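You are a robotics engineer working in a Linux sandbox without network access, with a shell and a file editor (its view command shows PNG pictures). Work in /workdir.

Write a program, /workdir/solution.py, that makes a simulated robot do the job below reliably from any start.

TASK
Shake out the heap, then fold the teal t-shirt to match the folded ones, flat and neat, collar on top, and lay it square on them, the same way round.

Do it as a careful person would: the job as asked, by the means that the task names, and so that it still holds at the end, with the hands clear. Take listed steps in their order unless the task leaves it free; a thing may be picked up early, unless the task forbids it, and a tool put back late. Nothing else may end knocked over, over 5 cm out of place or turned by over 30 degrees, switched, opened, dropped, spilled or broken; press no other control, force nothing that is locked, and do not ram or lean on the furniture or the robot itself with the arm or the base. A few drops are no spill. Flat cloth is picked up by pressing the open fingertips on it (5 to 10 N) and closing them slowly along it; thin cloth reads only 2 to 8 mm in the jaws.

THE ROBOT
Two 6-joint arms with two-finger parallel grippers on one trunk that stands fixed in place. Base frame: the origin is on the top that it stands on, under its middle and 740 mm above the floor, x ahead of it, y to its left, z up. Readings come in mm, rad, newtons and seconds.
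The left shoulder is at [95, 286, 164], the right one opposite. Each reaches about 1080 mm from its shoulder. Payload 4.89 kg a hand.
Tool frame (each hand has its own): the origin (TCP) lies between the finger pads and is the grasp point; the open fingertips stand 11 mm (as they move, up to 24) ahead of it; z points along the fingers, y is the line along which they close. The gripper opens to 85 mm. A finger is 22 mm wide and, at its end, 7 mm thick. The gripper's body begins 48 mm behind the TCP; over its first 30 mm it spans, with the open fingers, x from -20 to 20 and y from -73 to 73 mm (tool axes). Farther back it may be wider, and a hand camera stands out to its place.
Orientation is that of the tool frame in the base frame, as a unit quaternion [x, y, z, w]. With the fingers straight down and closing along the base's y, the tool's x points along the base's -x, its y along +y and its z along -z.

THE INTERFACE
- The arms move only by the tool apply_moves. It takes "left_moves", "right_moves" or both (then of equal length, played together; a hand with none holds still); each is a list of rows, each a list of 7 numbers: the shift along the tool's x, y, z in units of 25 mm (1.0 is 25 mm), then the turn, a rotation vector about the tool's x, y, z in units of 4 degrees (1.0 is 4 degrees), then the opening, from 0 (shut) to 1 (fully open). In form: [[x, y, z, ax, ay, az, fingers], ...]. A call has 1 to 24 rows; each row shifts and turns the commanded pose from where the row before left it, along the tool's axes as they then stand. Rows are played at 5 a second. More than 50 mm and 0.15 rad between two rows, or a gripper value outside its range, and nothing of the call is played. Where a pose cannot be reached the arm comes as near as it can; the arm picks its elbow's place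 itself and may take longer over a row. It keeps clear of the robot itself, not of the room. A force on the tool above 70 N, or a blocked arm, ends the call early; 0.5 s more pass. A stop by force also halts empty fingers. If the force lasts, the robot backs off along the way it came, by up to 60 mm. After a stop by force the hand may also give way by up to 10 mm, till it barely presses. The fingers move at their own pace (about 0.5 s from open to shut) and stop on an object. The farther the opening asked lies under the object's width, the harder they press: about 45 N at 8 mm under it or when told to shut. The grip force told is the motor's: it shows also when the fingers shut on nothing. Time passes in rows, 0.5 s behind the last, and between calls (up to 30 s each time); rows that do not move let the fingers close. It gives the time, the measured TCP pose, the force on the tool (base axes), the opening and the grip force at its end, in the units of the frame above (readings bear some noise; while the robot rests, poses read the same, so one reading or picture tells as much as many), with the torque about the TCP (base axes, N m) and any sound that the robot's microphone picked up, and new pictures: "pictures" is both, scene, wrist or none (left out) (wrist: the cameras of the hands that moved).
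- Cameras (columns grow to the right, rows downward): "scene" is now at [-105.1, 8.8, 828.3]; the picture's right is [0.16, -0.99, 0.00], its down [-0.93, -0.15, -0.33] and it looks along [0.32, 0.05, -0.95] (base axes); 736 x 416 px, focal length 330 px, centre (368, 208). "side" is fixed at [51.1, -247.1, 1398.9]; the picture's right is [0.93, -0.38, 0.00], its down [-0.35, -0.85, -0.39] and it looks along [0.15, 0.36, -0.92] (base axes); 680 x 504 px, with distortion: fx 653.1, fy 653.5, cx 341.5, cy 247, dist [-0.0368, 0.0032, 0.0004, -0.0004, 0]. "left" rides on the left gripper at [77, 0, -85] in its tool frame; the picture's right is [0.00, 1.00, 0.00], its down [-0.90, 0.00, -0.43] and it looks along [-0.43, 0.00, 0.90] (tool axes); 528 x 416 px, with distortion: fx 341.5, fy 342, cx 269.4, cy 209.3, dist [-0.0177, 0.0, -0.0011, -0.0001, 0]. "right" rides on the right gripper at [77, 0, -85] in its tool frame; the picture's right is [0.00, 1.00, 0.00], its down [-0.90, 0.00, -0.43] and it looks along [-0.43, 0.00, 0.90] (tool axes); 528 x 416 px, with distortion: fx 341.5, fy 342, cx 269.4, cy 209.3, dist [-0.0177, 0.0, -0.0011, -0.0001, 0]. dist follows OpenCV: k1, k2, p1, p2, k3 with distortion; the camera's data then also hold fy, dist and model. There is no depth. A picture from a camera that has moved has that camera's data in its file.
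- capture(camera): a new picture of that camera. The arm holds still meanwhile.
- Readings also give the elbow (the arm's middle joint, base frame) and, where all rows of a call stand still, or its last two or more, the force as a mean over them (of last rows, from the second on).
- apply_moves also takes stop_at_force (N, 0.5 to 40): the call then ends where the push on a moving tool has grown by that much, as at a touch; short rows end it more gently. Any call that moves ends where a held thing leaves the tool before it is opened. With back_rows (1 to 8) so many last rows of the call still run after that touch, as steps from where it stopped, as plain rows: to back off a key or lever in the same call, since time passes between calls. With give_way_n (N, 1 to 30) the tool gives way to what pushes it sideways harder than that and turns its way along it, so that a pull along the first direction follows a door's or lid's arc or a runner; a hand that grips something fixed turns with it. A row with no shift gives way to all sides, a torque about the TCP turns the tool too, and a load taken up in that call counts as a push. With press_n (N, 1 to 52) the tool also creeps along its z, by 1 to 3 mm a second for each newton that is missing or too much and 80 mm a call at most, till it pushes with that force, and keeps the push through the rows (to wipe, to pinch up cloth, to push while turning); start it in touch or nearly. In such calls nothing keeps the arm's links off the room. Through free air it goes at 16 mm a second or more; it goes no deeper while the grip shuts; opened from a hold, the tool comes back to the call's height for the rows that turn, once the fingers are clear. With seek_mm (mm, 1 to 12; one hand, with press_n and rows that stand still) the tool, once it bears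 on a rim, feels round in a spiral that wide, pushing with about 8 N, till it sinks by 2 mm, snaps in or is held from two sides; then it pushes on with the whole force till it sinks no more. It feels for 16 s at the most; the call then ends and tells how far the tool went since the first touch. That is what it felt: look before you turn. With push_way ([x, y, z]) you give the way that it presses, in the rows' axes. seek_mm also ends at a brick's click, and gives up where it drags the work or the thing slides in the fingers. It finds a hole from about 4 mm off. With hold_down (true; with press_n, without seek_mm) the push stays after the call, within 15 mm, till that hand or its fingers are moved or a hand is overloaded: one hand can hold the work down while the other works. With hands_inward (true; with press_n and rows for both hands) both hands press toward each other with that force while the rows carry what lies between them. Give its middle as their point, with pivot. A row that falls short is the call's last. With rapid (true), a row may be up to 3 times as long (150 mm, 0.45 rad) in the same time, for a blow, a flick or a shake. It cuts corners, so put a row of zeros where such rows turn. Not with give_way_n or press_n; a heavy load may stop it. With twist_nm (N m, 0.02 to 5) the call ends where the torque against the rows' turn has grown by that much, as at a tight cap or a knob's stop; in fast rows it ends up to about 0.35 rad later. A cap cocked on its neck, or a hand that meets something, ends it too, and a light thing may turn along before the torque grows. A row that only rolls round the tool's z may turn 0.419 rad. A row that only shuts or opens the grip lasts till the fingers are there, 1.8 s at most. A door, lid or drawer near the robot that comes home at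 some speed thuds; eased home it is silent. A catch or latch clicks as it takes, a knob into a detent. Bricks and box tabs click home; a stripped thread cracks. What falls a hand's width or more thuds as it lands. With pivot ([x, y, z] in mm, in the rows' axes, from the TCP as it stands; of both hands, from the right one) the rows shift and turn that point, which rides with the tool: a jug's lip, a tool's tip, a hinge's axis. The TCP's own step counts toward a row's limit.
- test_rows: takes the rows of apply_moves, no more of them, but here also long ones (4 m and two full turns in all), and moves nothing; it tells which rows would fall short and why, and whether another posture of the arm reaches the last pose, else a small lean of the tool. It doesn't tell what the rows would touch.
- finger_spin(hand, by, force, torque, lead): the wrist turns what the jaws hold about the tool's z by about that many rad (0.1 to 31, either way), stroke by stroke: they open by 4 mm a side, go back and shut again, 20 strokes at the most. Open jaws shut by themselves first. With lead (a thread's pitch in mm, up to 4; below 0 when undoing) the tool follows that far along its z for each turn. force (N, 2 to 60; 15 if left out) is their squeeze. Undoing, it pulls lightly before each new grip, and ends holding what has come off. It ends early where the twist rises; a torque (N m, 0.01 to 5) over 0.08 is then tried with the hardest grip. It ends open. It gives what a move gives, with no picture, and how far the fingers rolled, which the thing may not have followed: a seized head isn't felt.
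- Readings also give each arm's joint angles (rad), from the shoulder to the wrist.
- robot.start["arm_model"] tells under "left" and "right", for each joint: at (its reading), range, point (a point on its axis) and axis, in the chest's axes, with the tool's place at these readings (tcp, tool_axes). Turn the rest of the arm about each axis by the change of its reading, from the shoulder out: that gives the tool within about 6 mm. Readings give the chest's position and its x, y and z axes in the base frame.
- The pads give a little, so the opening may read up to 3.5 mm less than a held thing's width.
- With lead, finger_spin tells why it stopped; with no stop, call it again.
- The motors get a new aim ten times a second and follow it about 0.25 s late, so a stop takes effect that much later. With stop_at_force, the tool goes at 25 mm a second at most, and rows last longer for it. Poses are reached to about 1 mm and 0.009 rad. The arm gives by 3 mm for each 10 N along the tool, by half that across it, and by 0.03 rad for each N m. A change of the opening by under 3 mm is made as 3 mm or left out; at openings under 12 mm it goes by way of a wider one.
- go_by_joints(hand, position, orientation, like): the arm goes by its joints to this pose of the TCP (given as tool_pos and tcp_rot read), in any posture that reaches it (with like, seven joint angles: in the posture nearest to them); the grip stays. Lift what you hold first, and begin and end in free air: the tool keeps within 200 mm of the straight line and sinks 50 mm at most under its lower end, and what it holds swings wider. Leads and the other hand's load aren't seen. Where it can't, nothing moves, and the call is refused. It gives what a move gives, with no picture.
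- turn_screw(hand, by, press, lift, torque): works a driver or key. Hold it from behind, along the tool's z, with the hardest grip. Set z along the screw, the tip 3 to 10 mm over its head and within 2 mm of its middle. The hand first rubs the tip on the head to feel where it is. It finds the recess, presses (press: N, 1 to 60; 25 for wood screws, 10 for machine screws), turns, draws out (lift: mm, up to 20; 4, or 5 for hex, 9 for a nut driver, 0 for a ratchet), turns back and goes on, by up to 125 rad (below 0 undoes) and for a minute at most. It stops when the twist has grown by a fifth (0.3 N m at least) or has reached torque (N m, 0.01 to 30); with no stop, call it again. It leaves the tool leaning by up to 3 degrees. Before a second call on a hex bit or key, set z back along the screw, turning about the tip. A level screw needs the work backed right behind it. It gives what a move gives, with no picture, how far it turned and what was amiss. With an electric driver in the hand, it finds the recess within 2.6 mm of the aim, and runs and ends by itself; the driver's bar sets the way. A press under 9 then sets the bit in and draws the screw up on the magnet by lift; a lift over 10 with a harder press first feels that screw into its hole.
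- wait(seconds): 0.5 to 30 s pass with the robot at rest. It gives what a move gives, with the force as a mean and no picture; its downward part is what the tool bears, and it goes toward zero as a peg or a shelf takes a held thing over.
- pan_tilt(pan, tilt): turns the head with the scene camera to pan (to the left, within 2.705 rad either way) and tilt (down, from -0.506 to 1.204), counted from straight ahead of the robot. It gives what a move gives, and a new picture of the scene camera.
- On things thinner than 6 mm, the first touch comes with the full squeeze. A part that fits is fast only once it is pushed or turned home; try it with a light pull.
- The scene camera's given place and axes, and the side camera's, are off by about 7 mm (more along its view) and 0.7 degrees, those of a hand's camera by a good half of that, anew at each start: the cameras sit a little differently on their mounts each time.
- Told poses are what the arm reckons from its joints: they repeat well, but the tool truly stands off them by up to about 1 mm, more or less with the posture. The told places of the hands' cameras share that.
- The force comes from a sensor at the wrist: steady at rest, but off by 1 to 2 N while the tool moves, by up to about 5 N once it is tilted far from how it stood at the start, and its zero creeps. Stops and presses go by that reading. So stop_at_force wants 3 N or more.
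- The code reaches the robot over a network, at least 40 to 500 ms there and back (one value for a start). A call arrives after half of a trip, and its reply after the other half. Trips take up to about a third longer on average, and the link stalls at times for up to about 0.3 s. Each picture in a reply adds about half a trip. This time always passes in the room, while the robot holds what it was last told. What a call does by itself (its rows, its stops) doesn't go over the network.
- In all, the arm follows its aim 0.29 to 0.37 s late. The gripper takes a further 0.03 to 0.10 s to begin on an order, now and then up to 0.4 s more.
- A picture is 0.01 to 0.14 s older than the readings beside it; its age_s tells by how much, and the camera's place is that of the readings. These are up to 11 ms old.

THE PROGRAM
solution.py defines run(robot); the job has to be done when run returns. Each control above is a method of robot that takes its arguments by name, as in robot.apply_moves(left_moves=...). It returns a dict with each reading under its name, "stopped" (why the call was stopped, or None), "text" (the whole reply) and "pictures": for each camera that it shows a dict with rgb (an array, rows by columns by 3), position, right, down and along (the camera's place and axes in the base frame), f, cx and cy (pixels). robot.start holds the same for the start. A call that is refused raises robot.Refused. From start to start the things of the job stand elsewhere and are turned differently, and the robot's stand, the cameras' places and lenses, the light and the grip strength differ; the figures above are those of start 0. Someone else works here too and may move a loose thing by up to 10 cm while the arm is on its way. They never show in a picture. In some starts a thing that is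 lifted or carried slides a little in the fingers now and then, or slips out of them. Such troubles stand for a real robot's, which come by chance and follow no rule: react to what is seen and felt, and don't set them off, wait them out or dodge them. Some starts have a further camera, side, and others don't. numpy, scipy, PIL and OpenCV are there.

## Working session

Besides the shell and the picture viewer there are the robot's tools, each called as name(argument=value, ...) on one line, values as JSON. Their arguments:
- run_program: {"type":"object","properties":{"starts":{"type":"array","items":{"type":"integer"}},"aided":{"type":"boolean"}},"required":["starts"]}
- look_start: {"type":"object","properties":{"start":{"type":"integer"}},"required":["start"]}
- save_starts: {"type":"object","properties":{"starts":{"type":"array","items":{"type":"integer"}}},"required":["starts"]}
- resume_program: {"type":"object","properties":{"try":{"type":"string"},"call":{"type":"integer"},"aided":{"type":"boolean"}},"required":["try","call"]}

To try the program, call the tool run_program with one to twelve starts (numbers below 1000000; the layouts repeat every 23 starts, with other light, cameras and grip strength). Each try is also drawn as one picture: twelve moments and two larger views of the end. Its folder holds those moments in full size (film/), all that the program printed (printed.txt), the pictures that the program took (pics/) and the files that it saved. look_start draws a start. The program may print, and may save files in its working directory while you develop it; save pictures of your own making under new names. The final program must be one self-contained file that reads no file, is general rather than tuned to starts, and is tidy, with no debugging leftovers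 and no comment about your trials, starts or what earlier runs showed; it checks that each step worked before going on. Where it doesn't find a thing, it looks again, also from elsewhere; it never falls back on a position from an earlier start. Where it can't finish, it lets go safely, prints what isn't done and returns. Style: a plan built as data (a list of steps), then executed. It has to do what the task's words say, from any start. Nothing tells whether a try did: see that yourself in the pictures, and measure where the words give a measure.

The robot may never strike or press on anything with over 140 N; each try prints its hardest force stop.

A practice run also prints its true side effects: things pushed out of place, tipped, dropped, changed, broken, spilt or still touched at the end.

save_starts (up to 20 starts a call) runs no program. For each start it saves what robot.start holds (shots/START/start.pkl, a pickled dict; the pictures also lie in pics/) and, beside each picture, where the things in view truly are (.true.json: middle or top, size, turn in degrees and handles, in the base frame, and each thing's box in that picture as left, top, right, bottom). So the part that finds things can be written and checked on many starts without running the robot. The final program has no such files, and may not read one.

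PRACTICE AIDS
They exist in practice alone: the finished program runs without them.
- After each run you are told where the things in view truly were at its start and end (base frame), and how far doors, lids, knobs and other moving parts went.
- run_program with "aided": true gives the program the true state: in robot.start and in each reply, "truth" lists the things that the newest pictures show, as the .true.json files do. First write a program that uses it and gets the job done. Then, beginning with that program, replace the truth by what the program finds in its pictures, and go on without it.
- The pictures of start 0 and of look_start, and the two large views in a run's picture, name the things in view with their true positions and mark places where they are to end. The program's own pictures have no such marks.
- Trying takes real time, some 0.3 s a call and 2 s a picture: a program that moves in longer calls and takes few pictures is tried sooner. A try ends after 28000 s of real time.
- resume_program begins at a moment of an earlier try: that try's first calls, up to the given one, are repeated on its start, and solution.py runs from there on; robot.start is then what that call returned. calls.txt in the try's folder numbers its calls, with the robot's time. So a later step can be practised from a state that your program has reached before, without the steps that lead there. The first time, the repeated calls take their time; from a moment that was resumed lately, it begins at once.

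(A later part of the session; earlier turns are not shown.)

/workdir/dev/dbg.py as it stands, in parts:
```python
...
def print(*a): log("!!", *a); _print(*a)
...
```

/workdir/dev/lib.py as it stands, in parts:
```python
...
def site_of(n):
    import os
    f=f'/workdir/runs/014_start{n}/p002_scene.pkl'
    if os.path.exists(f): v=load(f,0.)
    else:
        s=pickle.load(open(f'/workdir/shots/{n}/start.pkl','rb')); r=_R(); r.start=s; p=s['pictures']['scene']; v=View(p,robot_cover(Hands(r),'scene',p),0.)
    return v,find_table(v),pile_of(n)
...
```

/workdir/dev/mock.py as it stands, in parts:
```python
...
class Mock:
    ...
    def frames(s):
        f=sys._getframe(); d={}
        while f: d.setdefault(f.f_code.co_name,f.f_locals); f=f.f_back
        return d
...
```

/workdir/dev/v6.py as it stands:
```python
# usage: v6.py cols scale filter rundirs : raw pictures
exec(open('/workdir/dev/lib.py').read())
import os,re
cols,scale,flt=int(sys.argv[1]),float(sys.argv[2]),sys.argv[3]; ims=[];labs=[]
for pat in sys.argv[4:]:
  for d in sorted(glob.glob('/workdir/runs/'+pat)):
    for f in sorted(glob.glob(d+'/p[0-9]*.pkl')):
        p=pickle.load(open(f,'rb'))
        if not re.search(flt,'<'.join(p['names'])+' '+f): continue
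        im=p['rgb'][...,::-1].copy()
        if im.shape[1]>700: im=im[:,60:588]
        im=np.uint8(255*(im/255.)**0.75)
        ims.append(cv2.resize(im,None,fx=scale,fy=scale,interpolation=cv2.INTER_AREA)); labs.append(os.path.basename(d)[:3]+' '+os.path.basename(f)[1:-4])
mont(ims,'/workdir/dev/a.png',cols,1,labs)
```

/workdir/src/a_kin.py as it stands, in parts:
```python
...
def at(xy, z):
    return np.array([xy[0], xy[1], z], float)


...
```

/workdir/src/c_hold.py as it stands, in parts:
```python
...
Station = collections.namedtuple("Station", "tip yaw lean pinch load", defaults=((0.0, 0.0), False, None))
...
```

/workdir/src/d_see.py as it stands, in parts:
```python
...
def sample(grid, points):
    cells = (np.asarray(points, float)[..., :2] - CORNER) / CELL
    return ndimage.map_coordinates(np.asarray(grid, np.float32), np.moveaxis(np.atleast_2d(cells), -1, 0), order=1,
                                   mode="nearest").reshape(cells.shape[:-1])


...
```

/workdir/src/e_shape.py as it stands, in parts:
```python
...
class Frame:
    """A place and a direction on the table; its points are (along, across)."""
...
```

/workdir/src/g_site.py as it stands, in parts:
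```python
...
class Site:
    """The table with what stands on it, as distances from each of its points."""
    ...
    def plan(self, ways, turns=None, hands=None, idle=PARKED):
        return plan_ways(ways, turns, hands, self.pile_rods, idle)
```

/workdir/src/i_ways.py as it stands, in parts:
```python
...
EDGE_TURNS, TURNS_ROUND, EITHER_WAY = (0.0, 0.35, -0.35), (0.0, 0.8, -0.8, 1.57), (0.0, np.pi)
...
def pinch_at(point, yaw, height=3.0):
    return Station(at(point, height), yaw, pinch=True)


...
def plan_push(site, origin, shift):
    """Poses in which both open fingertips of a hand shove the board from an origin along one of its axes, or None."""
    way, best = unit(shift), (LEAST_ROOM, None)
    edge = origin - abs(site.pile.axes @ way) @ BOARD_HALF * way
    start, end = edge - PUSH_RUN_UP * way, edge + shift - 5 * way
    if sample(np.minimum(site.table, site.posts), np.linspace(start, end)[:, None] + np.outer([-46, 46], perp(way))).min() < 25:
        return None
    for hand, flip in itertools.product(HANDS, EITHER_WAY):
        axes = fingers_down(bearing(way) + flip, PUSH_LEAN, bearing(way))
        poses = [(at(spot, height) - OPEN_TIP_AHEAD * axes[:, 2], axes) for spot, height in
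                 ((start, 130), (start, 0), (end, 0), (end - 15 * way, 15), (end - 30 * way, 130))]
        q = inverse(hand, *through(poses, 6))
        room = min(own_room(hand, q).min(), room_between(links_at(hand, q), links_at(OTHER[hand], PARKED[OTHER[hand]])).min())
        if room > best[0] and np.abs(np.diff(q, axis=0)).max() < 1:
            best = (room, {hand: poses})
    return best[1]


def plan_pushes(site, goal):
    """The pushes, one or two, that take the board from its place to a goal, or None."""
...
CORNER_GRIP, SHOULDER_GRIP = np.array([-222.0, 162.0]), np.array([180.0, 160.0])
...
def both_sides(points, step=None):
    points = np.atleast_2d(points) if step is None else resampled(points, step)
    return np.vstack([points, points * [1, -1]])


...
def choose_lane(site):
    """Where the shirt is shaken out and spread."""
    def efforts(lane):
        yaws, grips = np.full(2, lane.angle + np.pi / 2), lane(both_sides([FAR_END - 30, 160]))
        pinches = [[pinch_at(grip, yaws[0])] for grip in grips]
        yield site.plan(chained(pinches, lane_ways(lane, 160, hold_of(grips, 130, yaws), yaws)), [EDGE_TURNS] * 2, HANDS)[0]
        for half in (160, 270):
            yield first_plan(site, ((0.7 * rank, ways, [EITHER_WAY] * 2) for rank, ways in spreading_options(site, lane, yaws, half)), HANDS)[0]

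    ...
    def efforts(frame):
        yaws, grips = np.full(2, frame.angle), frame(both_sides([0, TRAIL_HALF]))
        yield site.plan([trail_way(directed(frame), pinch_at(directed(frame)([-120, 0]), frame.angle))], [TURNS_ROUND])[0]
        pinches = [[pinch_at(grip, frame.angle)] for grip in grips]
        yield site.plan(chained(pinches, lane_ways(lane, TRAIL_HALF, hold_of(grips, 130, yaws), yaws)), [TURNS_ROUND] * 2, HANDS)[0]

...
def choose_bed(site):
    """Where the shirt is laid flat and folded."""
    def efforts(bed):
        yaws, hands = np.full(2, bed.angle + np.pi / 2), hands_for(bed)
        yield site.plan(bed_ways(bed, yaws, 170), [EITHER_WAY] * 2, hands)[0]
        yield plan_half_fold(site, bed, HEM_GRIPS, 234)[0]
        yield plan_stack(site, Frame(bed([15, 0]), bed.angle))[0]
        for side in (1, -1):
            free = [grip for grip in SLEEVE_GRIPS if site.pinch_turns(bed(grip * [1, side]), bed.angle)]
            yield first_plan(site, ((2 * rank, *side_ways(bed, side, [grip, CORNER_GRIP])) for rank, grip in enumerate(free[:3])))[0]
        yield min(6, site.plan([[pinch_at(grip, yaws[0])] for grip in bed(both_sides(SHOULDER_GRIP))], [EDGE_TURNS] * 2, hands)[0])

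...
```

```bash
cd /workdir; export OMP_NUM_THREADS=1; python3 - <<'EOF'
def sub(f, a, b):
    s = open(f).read(); assert s.count(a) == 1, (f, s.count(a), a); open(f, 'w').write(s.replace(a, b))
I='src/i_ways.py'
sub(I, "sample(np.minimum(site.table, site.posts), np.linspace", "sample(site.posts, np.linspace")
sub(I, "((start, 130), (start, 0), (end, 0), (end - 15 * way, 15)", "((start, 130), (start, 2.5), (end, 2.5), (end - 15 * way, 15)")
EOF
cat > /tmp/q32.py <<'EOF'
exec(open('/workdir/dev/lib.py').read())
import time
def cheapest(frames, efforts, enough=4):
    found = []; tried=0
    for cost, frame in frames[:120]:
        if len(found) >= enough or (found and cost > min(found)[0] - 0.5): break
        E=[]; c0=cost; tried+=1
        for effort in efforts(frame):
            cost += 0.25 * effort; E.append(round(effort,1))
            if effort >= 100: break
        else: found.append((cost, len(found), frame, round(float(c0),1), E))
    if not found: print('   none',end=''); return None
    b=min(found); print('  | %.1f'%b[0], b[2].origin, round(np.degrees(b[2].angle)), b[3], b[4], tried, end='')
    return b[2]
if __name__=='__main__':
  n=int(sys.argv[1]); v,table,G=site_of(n)
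  for o in eval(sys.argv[2]):
    site=Site(table,Frame(G(o),G.angle)); t=time.time(); print(n,o,site.pile.origin.round(),'Y' if plan_pushes(Site(table,G),G(o)) is not None and plan_pushes(site,G.origin) is not None else 'n',end='')
    choose_lane(site); choose_bed(site); print(' %.0fs'%(time.time()-t),flush=True)
EOF
(python3 /tmp/q32.py 3 '[(0,60),(0,120),(0,180),(-60,60),(-60,120),(-120,60),(-120,120)]' > /tmp/o1.txt 2>&1 &) ; (python3 /tmp/q32.py 6 '[(0,0)]';python3 /tmp/q32.py 22 '[(0,0)]'; python3 /tmp/q32.py 10 '[(0,180),(0,240),(60,180)]'; python3 /tmp/q32.py 14 '[(0,0)]'; python3 /tmp/q32.py 1 '[(0,0)]') > /tmp/o2.txt 2>&1; sleep 5; cat /tmp/o1.txt /tmp/o2.txt
```

```text
3 (0, 60) [481. 339.] Y  | 3.3 [240.  22.] -45 0.3 [0.2, 5.8, 6.3] 4Traceback (most recent call last):
  File "/tmp/q32.py", line 19, in <module>
    choose_lane(site); choose_bed(site); print(' %.0fs'%(time.time()-t),flush=True)
                       ~~~~~~~~~~^^^^^^
  File "<string>", line 1280, in choose_bed
  File "/tmp/q32.py", line 8, in cheapest
    for effort in efforts(frame):
                  ~~~~~~~^^^^^^^
  File "<string>", line 1278, in efforts
  File "<string>", line 852, in plan
  File "<string>", line 491, in plan_ways
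  File "<string>", line 462, in passable
  File "<string>", line 462, in <genexpr>
    return umr_minimum(a, axis, None, out, keepdims, initial, where)
ValueError: zero-size array to reduction operation minimum which has no identity
6 (0, 0) [ 168. -214.] Y  | 1.3 [372.  46.] 0 0.1 [0.0, 2.8, 2.1] 4Traceback (most recent call last):
  File "/tmp/q32.py", line 19, in <module>
    choose_lane(site); choose_bed(site); print(' %.0fs'%(time.time()-t),flush=True)
                       ~~~~~~~~~~^^^^^^
  File "<string>", line 1280, in choose_bed
  File "/tmp/q32.py", line 8, in cheapest
    for effort in efforts(frame):
                  ~~~~~~~^^^^^^^
  File "<string>", line 1278, in efforts
  File "<string>", line 852, in plan
  File "<string>", line 491, in plan_ways
  File "<string>", line 462, in passable
  File "<string>", line 462, in <genexpr>
    return umr_minimum(a, axis, None, out, keepdims, initial, where)
ValueError: zero-size array to reduction operation minimum which has no identity
22 (0, 0) [ 182. -212.] Y  | 1.4 [348.  64.] 5 0.1 [0.0, 3.2, 2.1] 4Traceback (most recent call last):
  File "/tmp/q32.py", line 19, in <module>
    choose_lane(site); choose_bed(site); print(' %.0fs'%(time.time()-t),flush=True)
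                       ~~~~~~~~~~^^^^^^
  File "<string>", line 1280, in choose_bed
  File "/tmp/q32.py", line 8, in cheapest
    for effort in efforts(frame):
                  ~~~~~~~^^^^^^^
  File "<string>", line 1278, in efforts
  File "<string>", line 852, in plan
  File "<string>", line 491, in plan_ways
  File "<string>", line 462, in passable
  File "<string>", line 462, in <genexpr>
    return umr_minimum(a, axis, None, out, keepdims, initial, where)
ValueError: zero-size array to reduction operation minimum which has no identity
10 (0, 180) [390. 423.] Y  | 3.5 [258.  70.] -40 0.3 [0.0, 6.3, 6.8] 4Traceback (most recent call last):
  File "/tmp/q32.py", line 19, in <module>
    choose_lane(site); choose_bed(site); print(' %.0fs'%(time.time()-t),flush=True)
                       ~~~~~~~~~~^^^^^^
  File "<string>", line 1280, in choose_bed
  File "/tmp/q32.py", line 8, in cheapest
    for effort in efforts(frame):
                  ~~~~~~~^^^^^^^
  File "<string>", line 1278, in efforts
  File "<string>", line 852, in plan
  File "<string>", line 491, in plan_ways
  File "<string>", line 462, in passable
  File "<string>", line 462, in <genexpr>
    return umr_minimum(a, axis, None, out, keepdims, initial, where)
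ValueError: zero-size array to reduction operation minimum which has no identity
14 (0, 0) [311. 369.] Y  | 0.9 [354.  -2.] -10 0.0 [0.0, 1.7, 1.8] 4Traceback (most recent call last):
  File "/tmp/q32.py", line 19, in <module>
    choose_lane(site); choose_bed(site); print(' %.0fs'%(time.time()-t),flush=True)
                       ~~~~~~~~~~^^^^^^
  File "<string>", line 1280, in choose_bed
  File "/tmp/q32.py", line 8, in cheapest
    for effort in efforts(frame):
                  ~~~~~~~^^^^^^^
  File "<string>", line 1278, in efforts
  File "<string>", line 852, in plan
  File "<string>", line 491, in plan_ways
  File "<string>", line 462, in passable
  File "<string>", line 462, in <genexpr>
    return umr_minimum(a, axis, None, out, keepdims, initial, where)
ValueError: zero-size array to reduction operation minimum which has no identity
1 (0, 0) [312. 255.] Y  | 3.1 [ 252. -134.] 5 0.3 [0.0, 4.7, 6.5] 4Traceback (most recent call last):
  File "/tmp/q32.py", line 19, in <module>
    choose_lane(site); choose_bed(site); print(' %.0fs'%(time.time()-t),flush=True)
                       ~~~~~~~~~~^^^^^^
  File "<string>", line 1280, in choose_bed
  File "/tmp/q32.py", line 8, in cheapest
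    for effort in efforts(frame):
                  ~~~~~~~^^^^^^^
  File "<string>", line 1278, in efforts
  File "<string>", line 852, in plan
  File "<string>", line 491, in plan_ways
  File "<string>", line 462, in passable
  File "<string>", line 462, in <genexpr>
    return umr_minimum(a, axis, None, out, keepdims, initial, where)
ValueError: zero-size array to reduction operation minimum which has no identity
```

```bash
cd /workdir; export OMP_NUM_THREADS=1; python3 - <<'EOF'
def sub(f, a, b):
    s = open(f).read(); assert s.count(a) == 1, (f, s.count(a), a); open(f, 'w').write(s.replace(a, b))
I='src/i_ways.py'
sub(I, "        yield min(6, site.plan([[pinch_at(grip, yaws[0])] for grip in bed(both_sides(SHOULDER_GRIP))], [EDGE_TURNS] * 2, hands)[0])",
"""        retake = [[pinch_at(grip, yaws[0]), Station(at(grip, 130), yaws[0])] for grip in bed(both_sides(SHOULDER_GRIP))]
        yield min(6, site.plan(retake, [EDGE_TURNS] * 2, hands)[0])""")
EOF
(python3 /tmp/q32.py 3 '[(0,60),(0,120),(0,180),(-60,60),(-60,120),(-120,60),(-120,120)]' > /tmp/o1.txt 2>&1 &) ; (python3 /tmp/q32.py 6 '[(0,0)]';python3 /tmp/q32.py 22 '[(0,0)]'; python3 /tmp/q32.py 10 '[(0,180),(0,240),(60,180)]'; python3 /tmp/q32.py 14 '[(0,0)]'; python3 /tmp/q32.py 1 '[(0,0)]') > /tmp/o2.txt 2>&1; sleep 5; cat /tmp/o1.txt /tmp/o2.txt | tail -30
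```

```text
3 (0, 60) [481. 339.] Y  | 3.3 [240.  22.] -45 0.3 [0.2, 5.8, 6.3] 4  | 4.7 [270.  46.] -55 0.5 [7.8, np.float64(4.3), 1.1, np.float64(1.1), np.float64(2.2), 0.0] 10 23s
3 (0, 120) [529. 375.] Y  | 1.8 [282.  82.] 35 0.2 [0.3, 4.5, 1.5] 4  | 5.2 [282.  64.] -50 0.4 [8.3, np.float64(5.1), 1.5, np.float64(1.4), np.float64(2.9), 0.0] 7 21s
3 (0, 180) [578. 410.] Y  | 1.4 [264. 106.] 20 0.2 [0.0, 2.7, 2.1] 4  | 4.4 [318.  82.] -45 0.3 [5.0, np.float64(5.3), 2.2, np.float64(1.3), np.float64(2.4), 0.0] 17 27s
3 (-60, 60) [445. 388.] Y  | 3.1 [264.  46.] -45 0.3 [0.2, 5.0, 6.1] 4  | 4.7 [294.  70.] -50 0.6 [5.6, np.float64(5.0), 1.7, np.float64(1.6), np.float64(2.5), 0.0] 9 22s
3 (-60, 120) [494. 423.] Y  | 1.8 [282.  82.] 35 0.2 [0.3, 4.5, 1.5] 4  | 4.5 [300.  76.] -45 0.3 [5.4, np.float64(5.2), 2.3, np.float64(1.5), np.float64(2.5), 0.0] 10 18s
3 (-120, 60) [410. 436.] Y  | 2.9 [246.  58.] -35 0.3 [0.2, 5.1, 5.4] 4  | 5.7 [282.  64.] -50 0.4 [8.3, np.float64(5.1), 3.5, np.float64(1.4), np.float64(2.9), 0.0] 16 32s
3 (-120, 120) [459. 472.] Y  | 1.8 [282.  82.] 35 0.2 [0.3, 4.5, 1.5] 4  | 5.1 [300.  82.] -45 0.3 [5.8, np.float64(5.1), 4.0, np.float64(1.8), np.float64(2.6), 0.0] 6 15s
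6 (0, 0) [ 168. -214.] Y  | 1.3 [372.  46.] 0 0.1 [0.0, 2.8, 2.1] 4  | 6.0 [300. 172.] 210 0.9 [2.2, np.float64(4.0), 6.9, np.float64(1.9), np.float64(4.6), 0.8] 90 49s
22 (0, 0) [ 182. -212.] Y  | 1.4 [348.  64.] 5 0.1 [0.0, 3.2, 2.1] 4  | 6.0 [294. 190.] 215 0.8 [2.2, np.float64(3.9), 6.9, np.float64(4.4), np.float64(2.6), 0.8] 120 56s
10 (0, 180) [390. 423.] Y  | 3.5 [258.  70.] -40 0.3 [0.0, 6.3, 6.8] 4  | 7.6 [264.  40.] -55 3.4 [7.5, np.float64(4.4), 1.0, np.float64(1.9), np.float64(2.3), 0.0] 33 46s
10 (0, 240) [408. 480.] Y  | 3.5 [258.  70.] -40 0.3 [0.0, 6.3, 6.8] 4  | 5.3 [294. 106.] -35 0.3 [6.6, np.float64(5.0), 2.3, np.float64(2.7), np.float64(3.1), 0.0] 7 21s
10 (60, 180) [447. 405.] n  | 3.5 [258.  70.] -40 0.3 [0.0, 6.3, 6.8] 4  | 5.5 [276.  94.] -35 0.6 [7.4, np.float64(5.0), 0.6, np.float64(3.0), np.float64(3.9), 0.0] 23 38s
14 (0, 0) [311. 369.] Y  | 0.9 [354.  -2.] -10 0.0 [0.0, 1.7, 1.8] 4  | 2.7 [372. -26.] -5 0.0 [0.0, np.float64(1.6), 7.9, np.float64(0.3), np.float64(0.6), 0.0] 4 12s
1 (0, 0) [312. 255.] Y  | 3.1 [ 252. -134.] 5 0.3 [0.0, 4.7, 6.5] 4  | 6.3 [ 258. -188.] -25 1.5 [1.3, np.float64(3.9), 1.7, np.float64(6.0), np.float64(6.0), 0.0] 14 25s
```

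```bash
cd /workdir; export OMP_NUM_THREADS=1; grep -l "fold_half" runs/0*/log.txt; grep -A8 "approach<pinch<fold<fold_half" runs/022_start123/log.txt | grep -v truth | cut -c1-200 | head -20; grep -A14 "measure_pile<stack" runs/022_start123/log.txt | grep -v truth | cut -c1-200 | head -20; ROW=1 HALF=290 python3 dev/v2.py 7 0.95 'see<(check_flat|fold|stack)|neatness' 022_start123 022_start133 02[01]_start106 017_start106
```

```text
runs/015_start0/log.txt
runs/015_start11/log.txt
runs/016_start70/log.txt
runs/016_start73/log.txt
runs/016_start75/log.txt
runs/016_start78/log.txt
runs/016_start85/log.txt
runs/017_start103/log.txt
runs/017_start106/log.txt
runs/017_start93/log.txt
runs/017_start96/log.txt
runs/017_start97/log.txt
runs/017_start98/log.txt
runs/018_start106/log.txt
runs/019_start106/log.txt
runs/020_start106/log.txt
runs/021_start106/log.txt
runs/022_start123/log.txt
runs/022_start133/log.txt
#111 t=292.2 real=2009 cpu=31  travel<approach<pinch<fold<fold_half | l [75, 189, 45] F[0.3, 0.0, 0.6] w41.9 | r [196, 275, 47] F[-0.4, -1.5, 0.3] w42.2
#112 t=293.2 real=2014 cpu=31  approach<pinch<fold<fold_half | l [75, 188, 5] F[-0.3, 1.8, 6.5] w41.9 | r [197, 275, 8] F[-1.3, -1.1, 6.2] w42.9
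#113 t=295.9 real=2043 cpu=31  squeeze<pinch<fold<fold_half | l [93, 184, 7] F[-1.0, -0.3, 6.8] w4.3 | r [195, 257, 9] F[-1.3, 0.4, 6.2] w5.0
#114 t=301.1 real=2119 cpu=31  put<fold<fold_half | l [338, -177, 21] F[-0.3, 0.6, 0.6] w4.0 | r [442, -107, 23] F[1.2, -1.4, 1.5] w4.3
#115 t=302.2 real=2130 cpu=31  grip<put<fold<fold_half | l [338, -177, 20] F[0.1, 0.6, -0.2] w34.0 | r [443, -106, 22] F[1.1, -1.1, 0.4] w34.3
#116 t=303.5 real=2139 cpu=31  put<fold<fold_half | l [353, -198, 91] F[0.0, 0.4, -0.3] w34.0 | r [456, -128, 92] F[1.9, -1.1, 0.7] w34.3
#117 t=306.9 real=2146 cpu=31  travel<look<measure_pile<stack | l [514, 360, 530] F[-0.4, 0.4, 1.1] w85.1 | r [500, -471, 276] F[-0.5, -0.4, 0.9] w84.8
#118 t=306.9 real=2147 cpu=31 left look<measure_pile<stack
     measure_pile ([518.0, 324.0], np.float64(307.4))
#117 t=306.9 real=2146 cpu=31  travel<look<measure_pile<stack | l [514, 360, 530] F[-0.4, 0.4, 1.1] w85.1 | r [500, -471, 276] F[-0.5, -0.4, 0.9] w84.8
#118 t=306.9 real=2147 cpu=31 left look<measure_pile<stack
     measure_pile ([518.0, 324.0], np.float64(307.4))
#119 t=310.5 real=2149 cpu=31  travel<look<see<stack | l [321, -95, 321] F[0.2, 0.7, -0.5] w85.1 | r [501, -470, 278] F[-0.3, 0.3, 1.4] w85.1
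#120 t=310.5 real=2150 cpu=31 left look<see<stack
     fit_box [337. -71.] -54 size [211. 209.] out 14 in -18
!! lay it on the pile: the shirt is not folded square
#121 t=315.0 real=2155 cpu=32  travel<approach<lift_heap | l [230, 770, 310] F[0.0, 0.3, 0.7] w85.1 | r [299, -58, 75] F[-0.7, -0.3, 1.0] w41.9
#122 t=316.8 real=2156 cpu=32  approach<lift_heap | r [299, -56, 34] F[-0.6, -0.5, 0.8] w41.9
#123 t=317.9 real=2157 cpu=32  grip<lift_heap | r [299, -56, 34] F[-0.7, -0.2, 1.0] w0.0
#124 t=319.4 real=2165 cpu=32  shift<lift_heap | r [299, -56, 22] F[-1.4, -0.8, 1.0] w41.9
#125 t=320.7 real=2175 cpu=32  grip<lift_heap | r [299, -56, 22] F[-1.6, -0.7, 0.9] w0.0
#126 t=321.7 real=2181 cpu=32  shift<lift_heap | r [299, -56, 11] F[-1.2, 0.2, 1.5] w41.9
#127 t=323.6 real=2197 cpu=32  grip<lift_heap | r [299, -56, 11] F[-1.3, -0.1, 1.0] w0.0
```

View /workdir/dev/a.png

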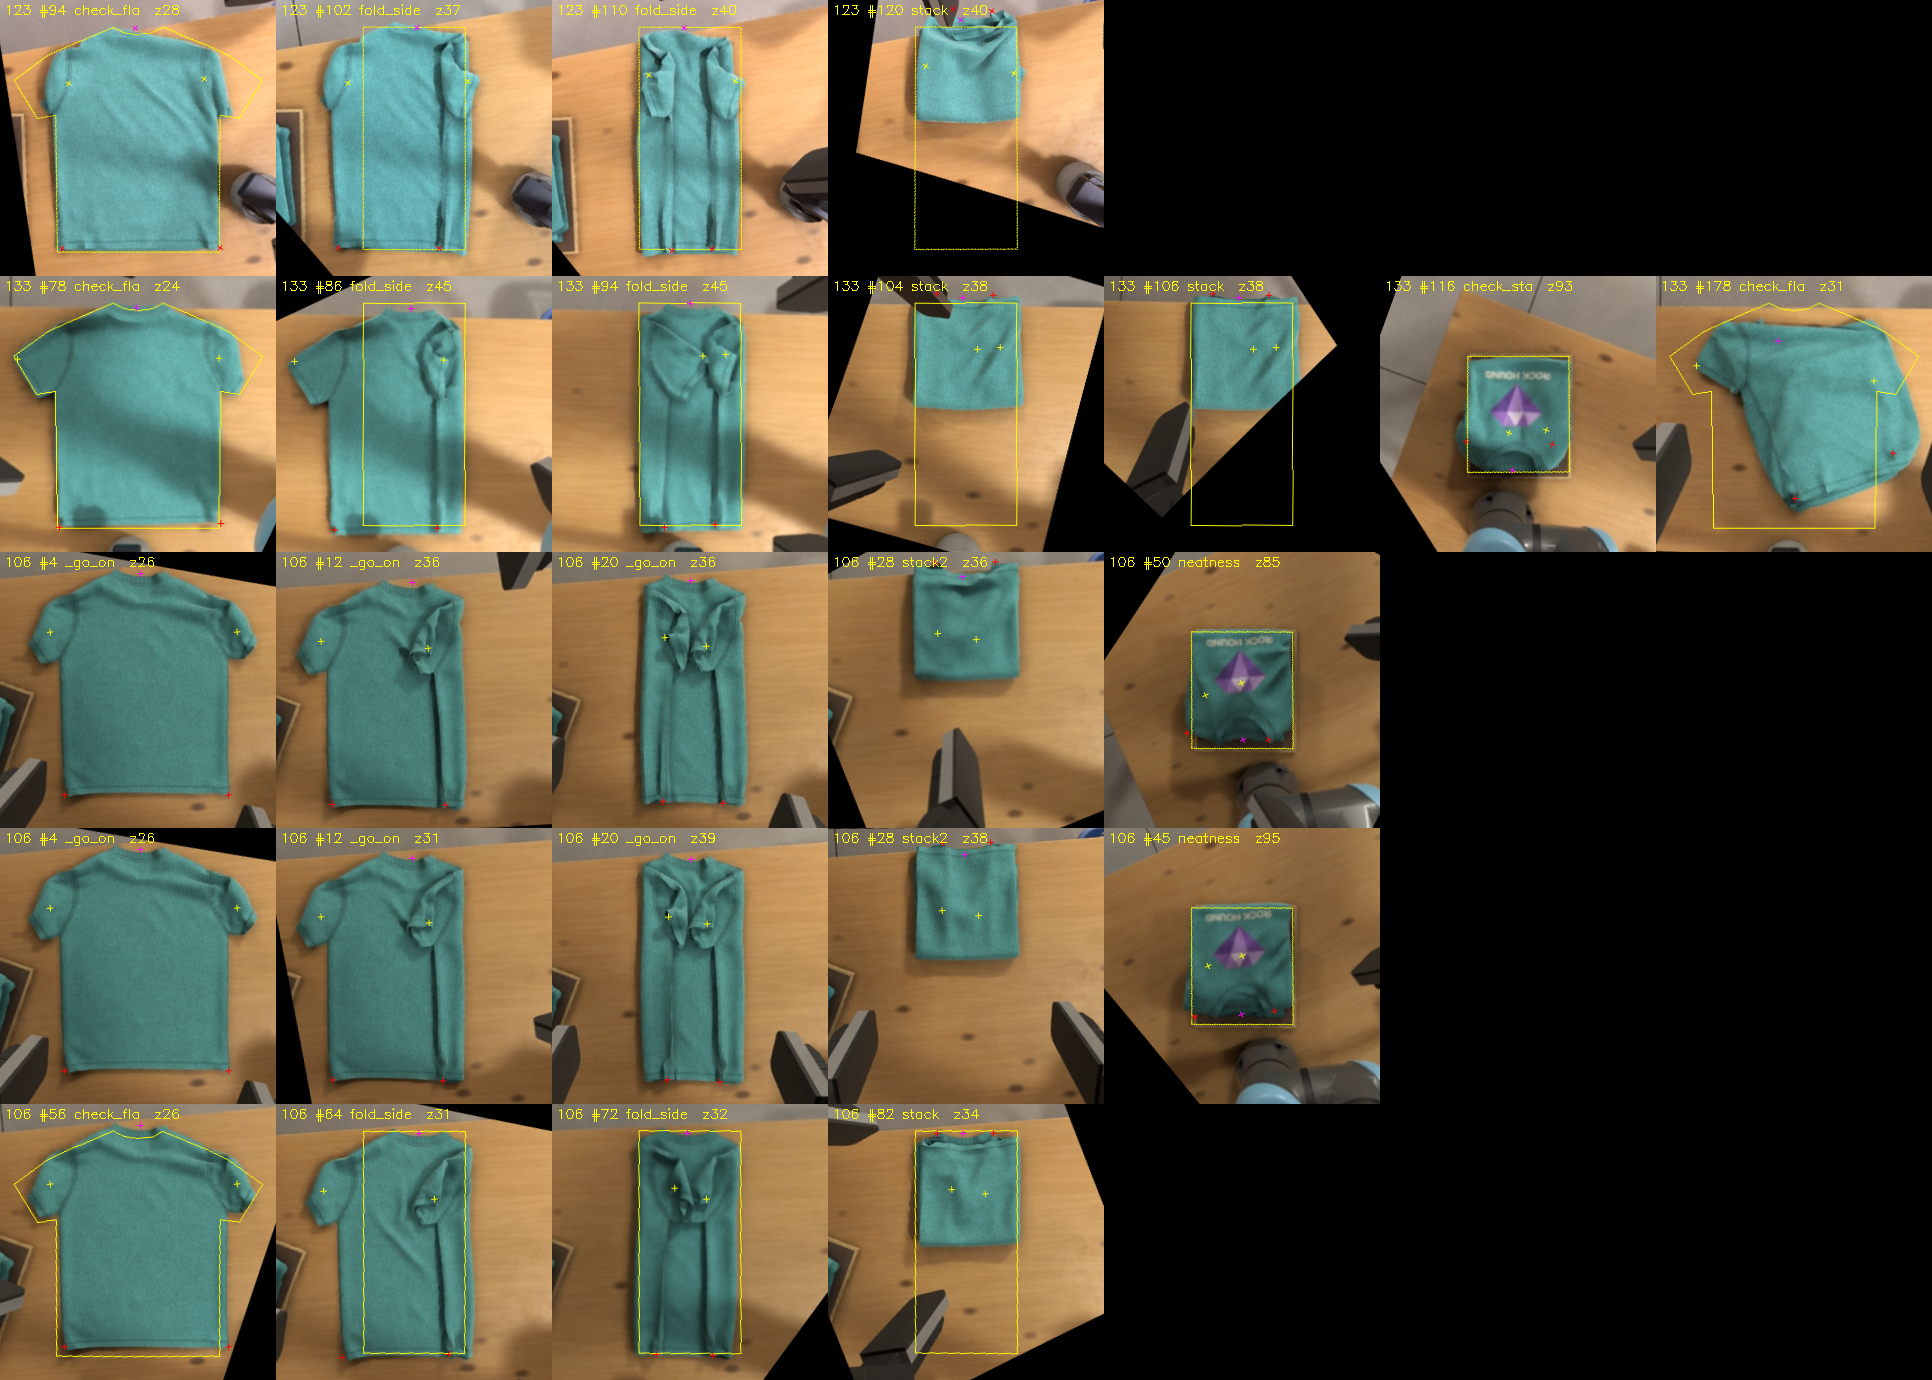

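```bash
cd /workdir; export OMP_NUM_THREADS=1; cat dev/r1.py; ls runs/021_start106 runs/020_start106 | tr '\n' ' '; grep -v truth runs/021_start106/log.txt | cut -c1-170 | sed -n '/#28/,$p'; python3 dev/v6.py 4 0.9 'p0(3[2-9]|4)' 021_start106
```

```text
def shots(job, cams=("left", "right", "scene")):
    for c in cams: job.picture(c)
def stack2(self):
    packet, half = self.box(self.see(18.0), PILE_HALF[0])
    poses = self.pinch(plan_stack(self.site, Frame(packet([-half[0], 0]), packet.angle), PACKET_LENGTH)[1], packet.origin)
    self.go(legs(poses, None, -5), speed=180, rest=2)
    shots(self)
    self.go(legs(poses, -5, -3), speed=120)
    shots(self)
    self.put(legs(poses, -3), 120)
def run(robot):
    job = _resume(robot, None, **S14)
    _go_on(job, "check that it lies flat", "fold it in half")
    stack2(job)
    job.neatness()
    job.travel({"right": (at(job.site.pile([60, -330]), 150), fingers_down(job.site.pile.angle+np.pi/2, 0.8, job.site.pile.angle+np.pi/2)), "left": ASIDE["left"]})
    shots(job, ["right"])
runs/020_start106: calls.txt film film.png log.txt p002_scene.pkl p004_right.pkl p012_right.pkl p020_right.pkl p028_left.pkl p032_left.pkl p033_right.pkl p035_left.pkl p036_right.pkl p037_scene.pkl p039_left.pkl p040_right.pkl p041_scene.pkl p043_left.pkl p044_right.pkl p045_scene.pkl p050_left.pkl pics printed.txt solution.py  runs/021_start106: calls.txt film film.png log.txt p002_scene.pkl p004_right.pkl p012_right.pkl p020_right.pkl p028_right.pkl p034_left.pkl p035_right.pkl p036_scene.pkl p038_left.pkl p039_right.pkl p040_scene.pkl p045_left.pkl p047_right.pkl pics printed.txt solution.py #28 t=246.1 real=319 cpu=3 right look<see<stack2
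     fit_box [519. -52.] -3 size [229. 207.] out 5 in -6
#29 t=251.0 real=325 cpu=5  travel<approach<pinch<stack2 | l [418, 33, 53] F[0.0, 1.2, 0.1] w41.9 | r [410, -128, 52] F[0.5, 0.4, 0.4] w41.6
#30 t=252.3 real=328 cpu=5  approach<pinch<stack2 | l [419, 33, 12] F[-0.1, 1.3, 0.5] w41.9 | r [410, -126, 13] F[0.3, -0.1, 0.8] w41.6
#31 t=259.6 real=383 cpu=5  squeeze<pinch<stack2 | l [438, 32, 12] F[-1.6, 2.0, 6.7] w8.3 | r [431, -127, 9] F[-1.5, -0.3, 6.3] w8.8
#32 t=265.4 real=419 cpu=5  stack2 | l [347, 438, 327] F[0.4, -2.0, 0.6] w7.7 | r [283, 294, 327] F[1.3, 1.5, 1.4] w8.0
#33 t=268.3 real=434 cpu=5  stack2 | l [242, 488, 303] F[2.2, -1.4, 2.6] w7.2 | r [176, 342, 304] F[0.2, 1.0, 1.4] w7.7
#34 t=268.3 real=437 cpu=5 left shots<stack2
#35 t=268.3 real=441 cpu=5 right shots<stack2
#36 t=268.3 real=444 cpu=5 scene shots<stack2
#37 t=272.4 real=457 cpu=5  stack2 | l [311, 457, 190] F[0.9, -0.6, 1.3] w7.2 | r [245, 311, 190] F[-0.8, 0.3, 2.1] w7.7
#38 t=272.4 real=459 cpu=5 left shots<stack2
#39 t=272.4 real=463 cpu=5 right shots<stack2
#40 t=272.4 real=466 cpu=5 scene shots<stack2
#41 t=276.9 real=485 cpu=5  put<stack2 | l [442, 397, 68] F[0.7, -0.1, 1.5] w7.2 | r [376, 250, 68] F[-2.1, 0.6, 2.7] w7.7
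#42 t=278.4 real=492 cpu=5  grip<put<stack2 | l [442, 397, 68] F[1.2, -0.1, 1.6] w33.9 | r [376, 250, 68] F[-1.6, 0.2, 2.2] w33.6
#43 t=280.0 real=499 cpu=5  put<stack2 | l [465, 387, 133] F[1.8, -0.2, 1.5] w33.9 | r [399, 241, 133] F[-1.3, 0.1, 1.8] w33.6
#44 t=283.1 real=501 cpu=6  travel<look<neatness | l [325, 293, 501] F[0.3, 0.9, 0.7] w85.1 | r [499, -470, 275] F[0.5, 0.3, 0.7] w84.8
#45 t=283.1 real=502 cpu=6 left look<neatness
     fit_box [323. 368.] 335 size [231. 216.] out 9 in -12
     neatness [-95.66, -0.97, 0.06, 7.31, 9.32]
#46 t=286.6 real=505 cpu=6  travel | l [228, 770, 310] F[0.5, 0.4, 0.3] w85.1 | r [236, 57, 132] F[1.8, 0.7, 1.5] w84.8
#47 t=286.6 real=507 cpu=6 right shots
```

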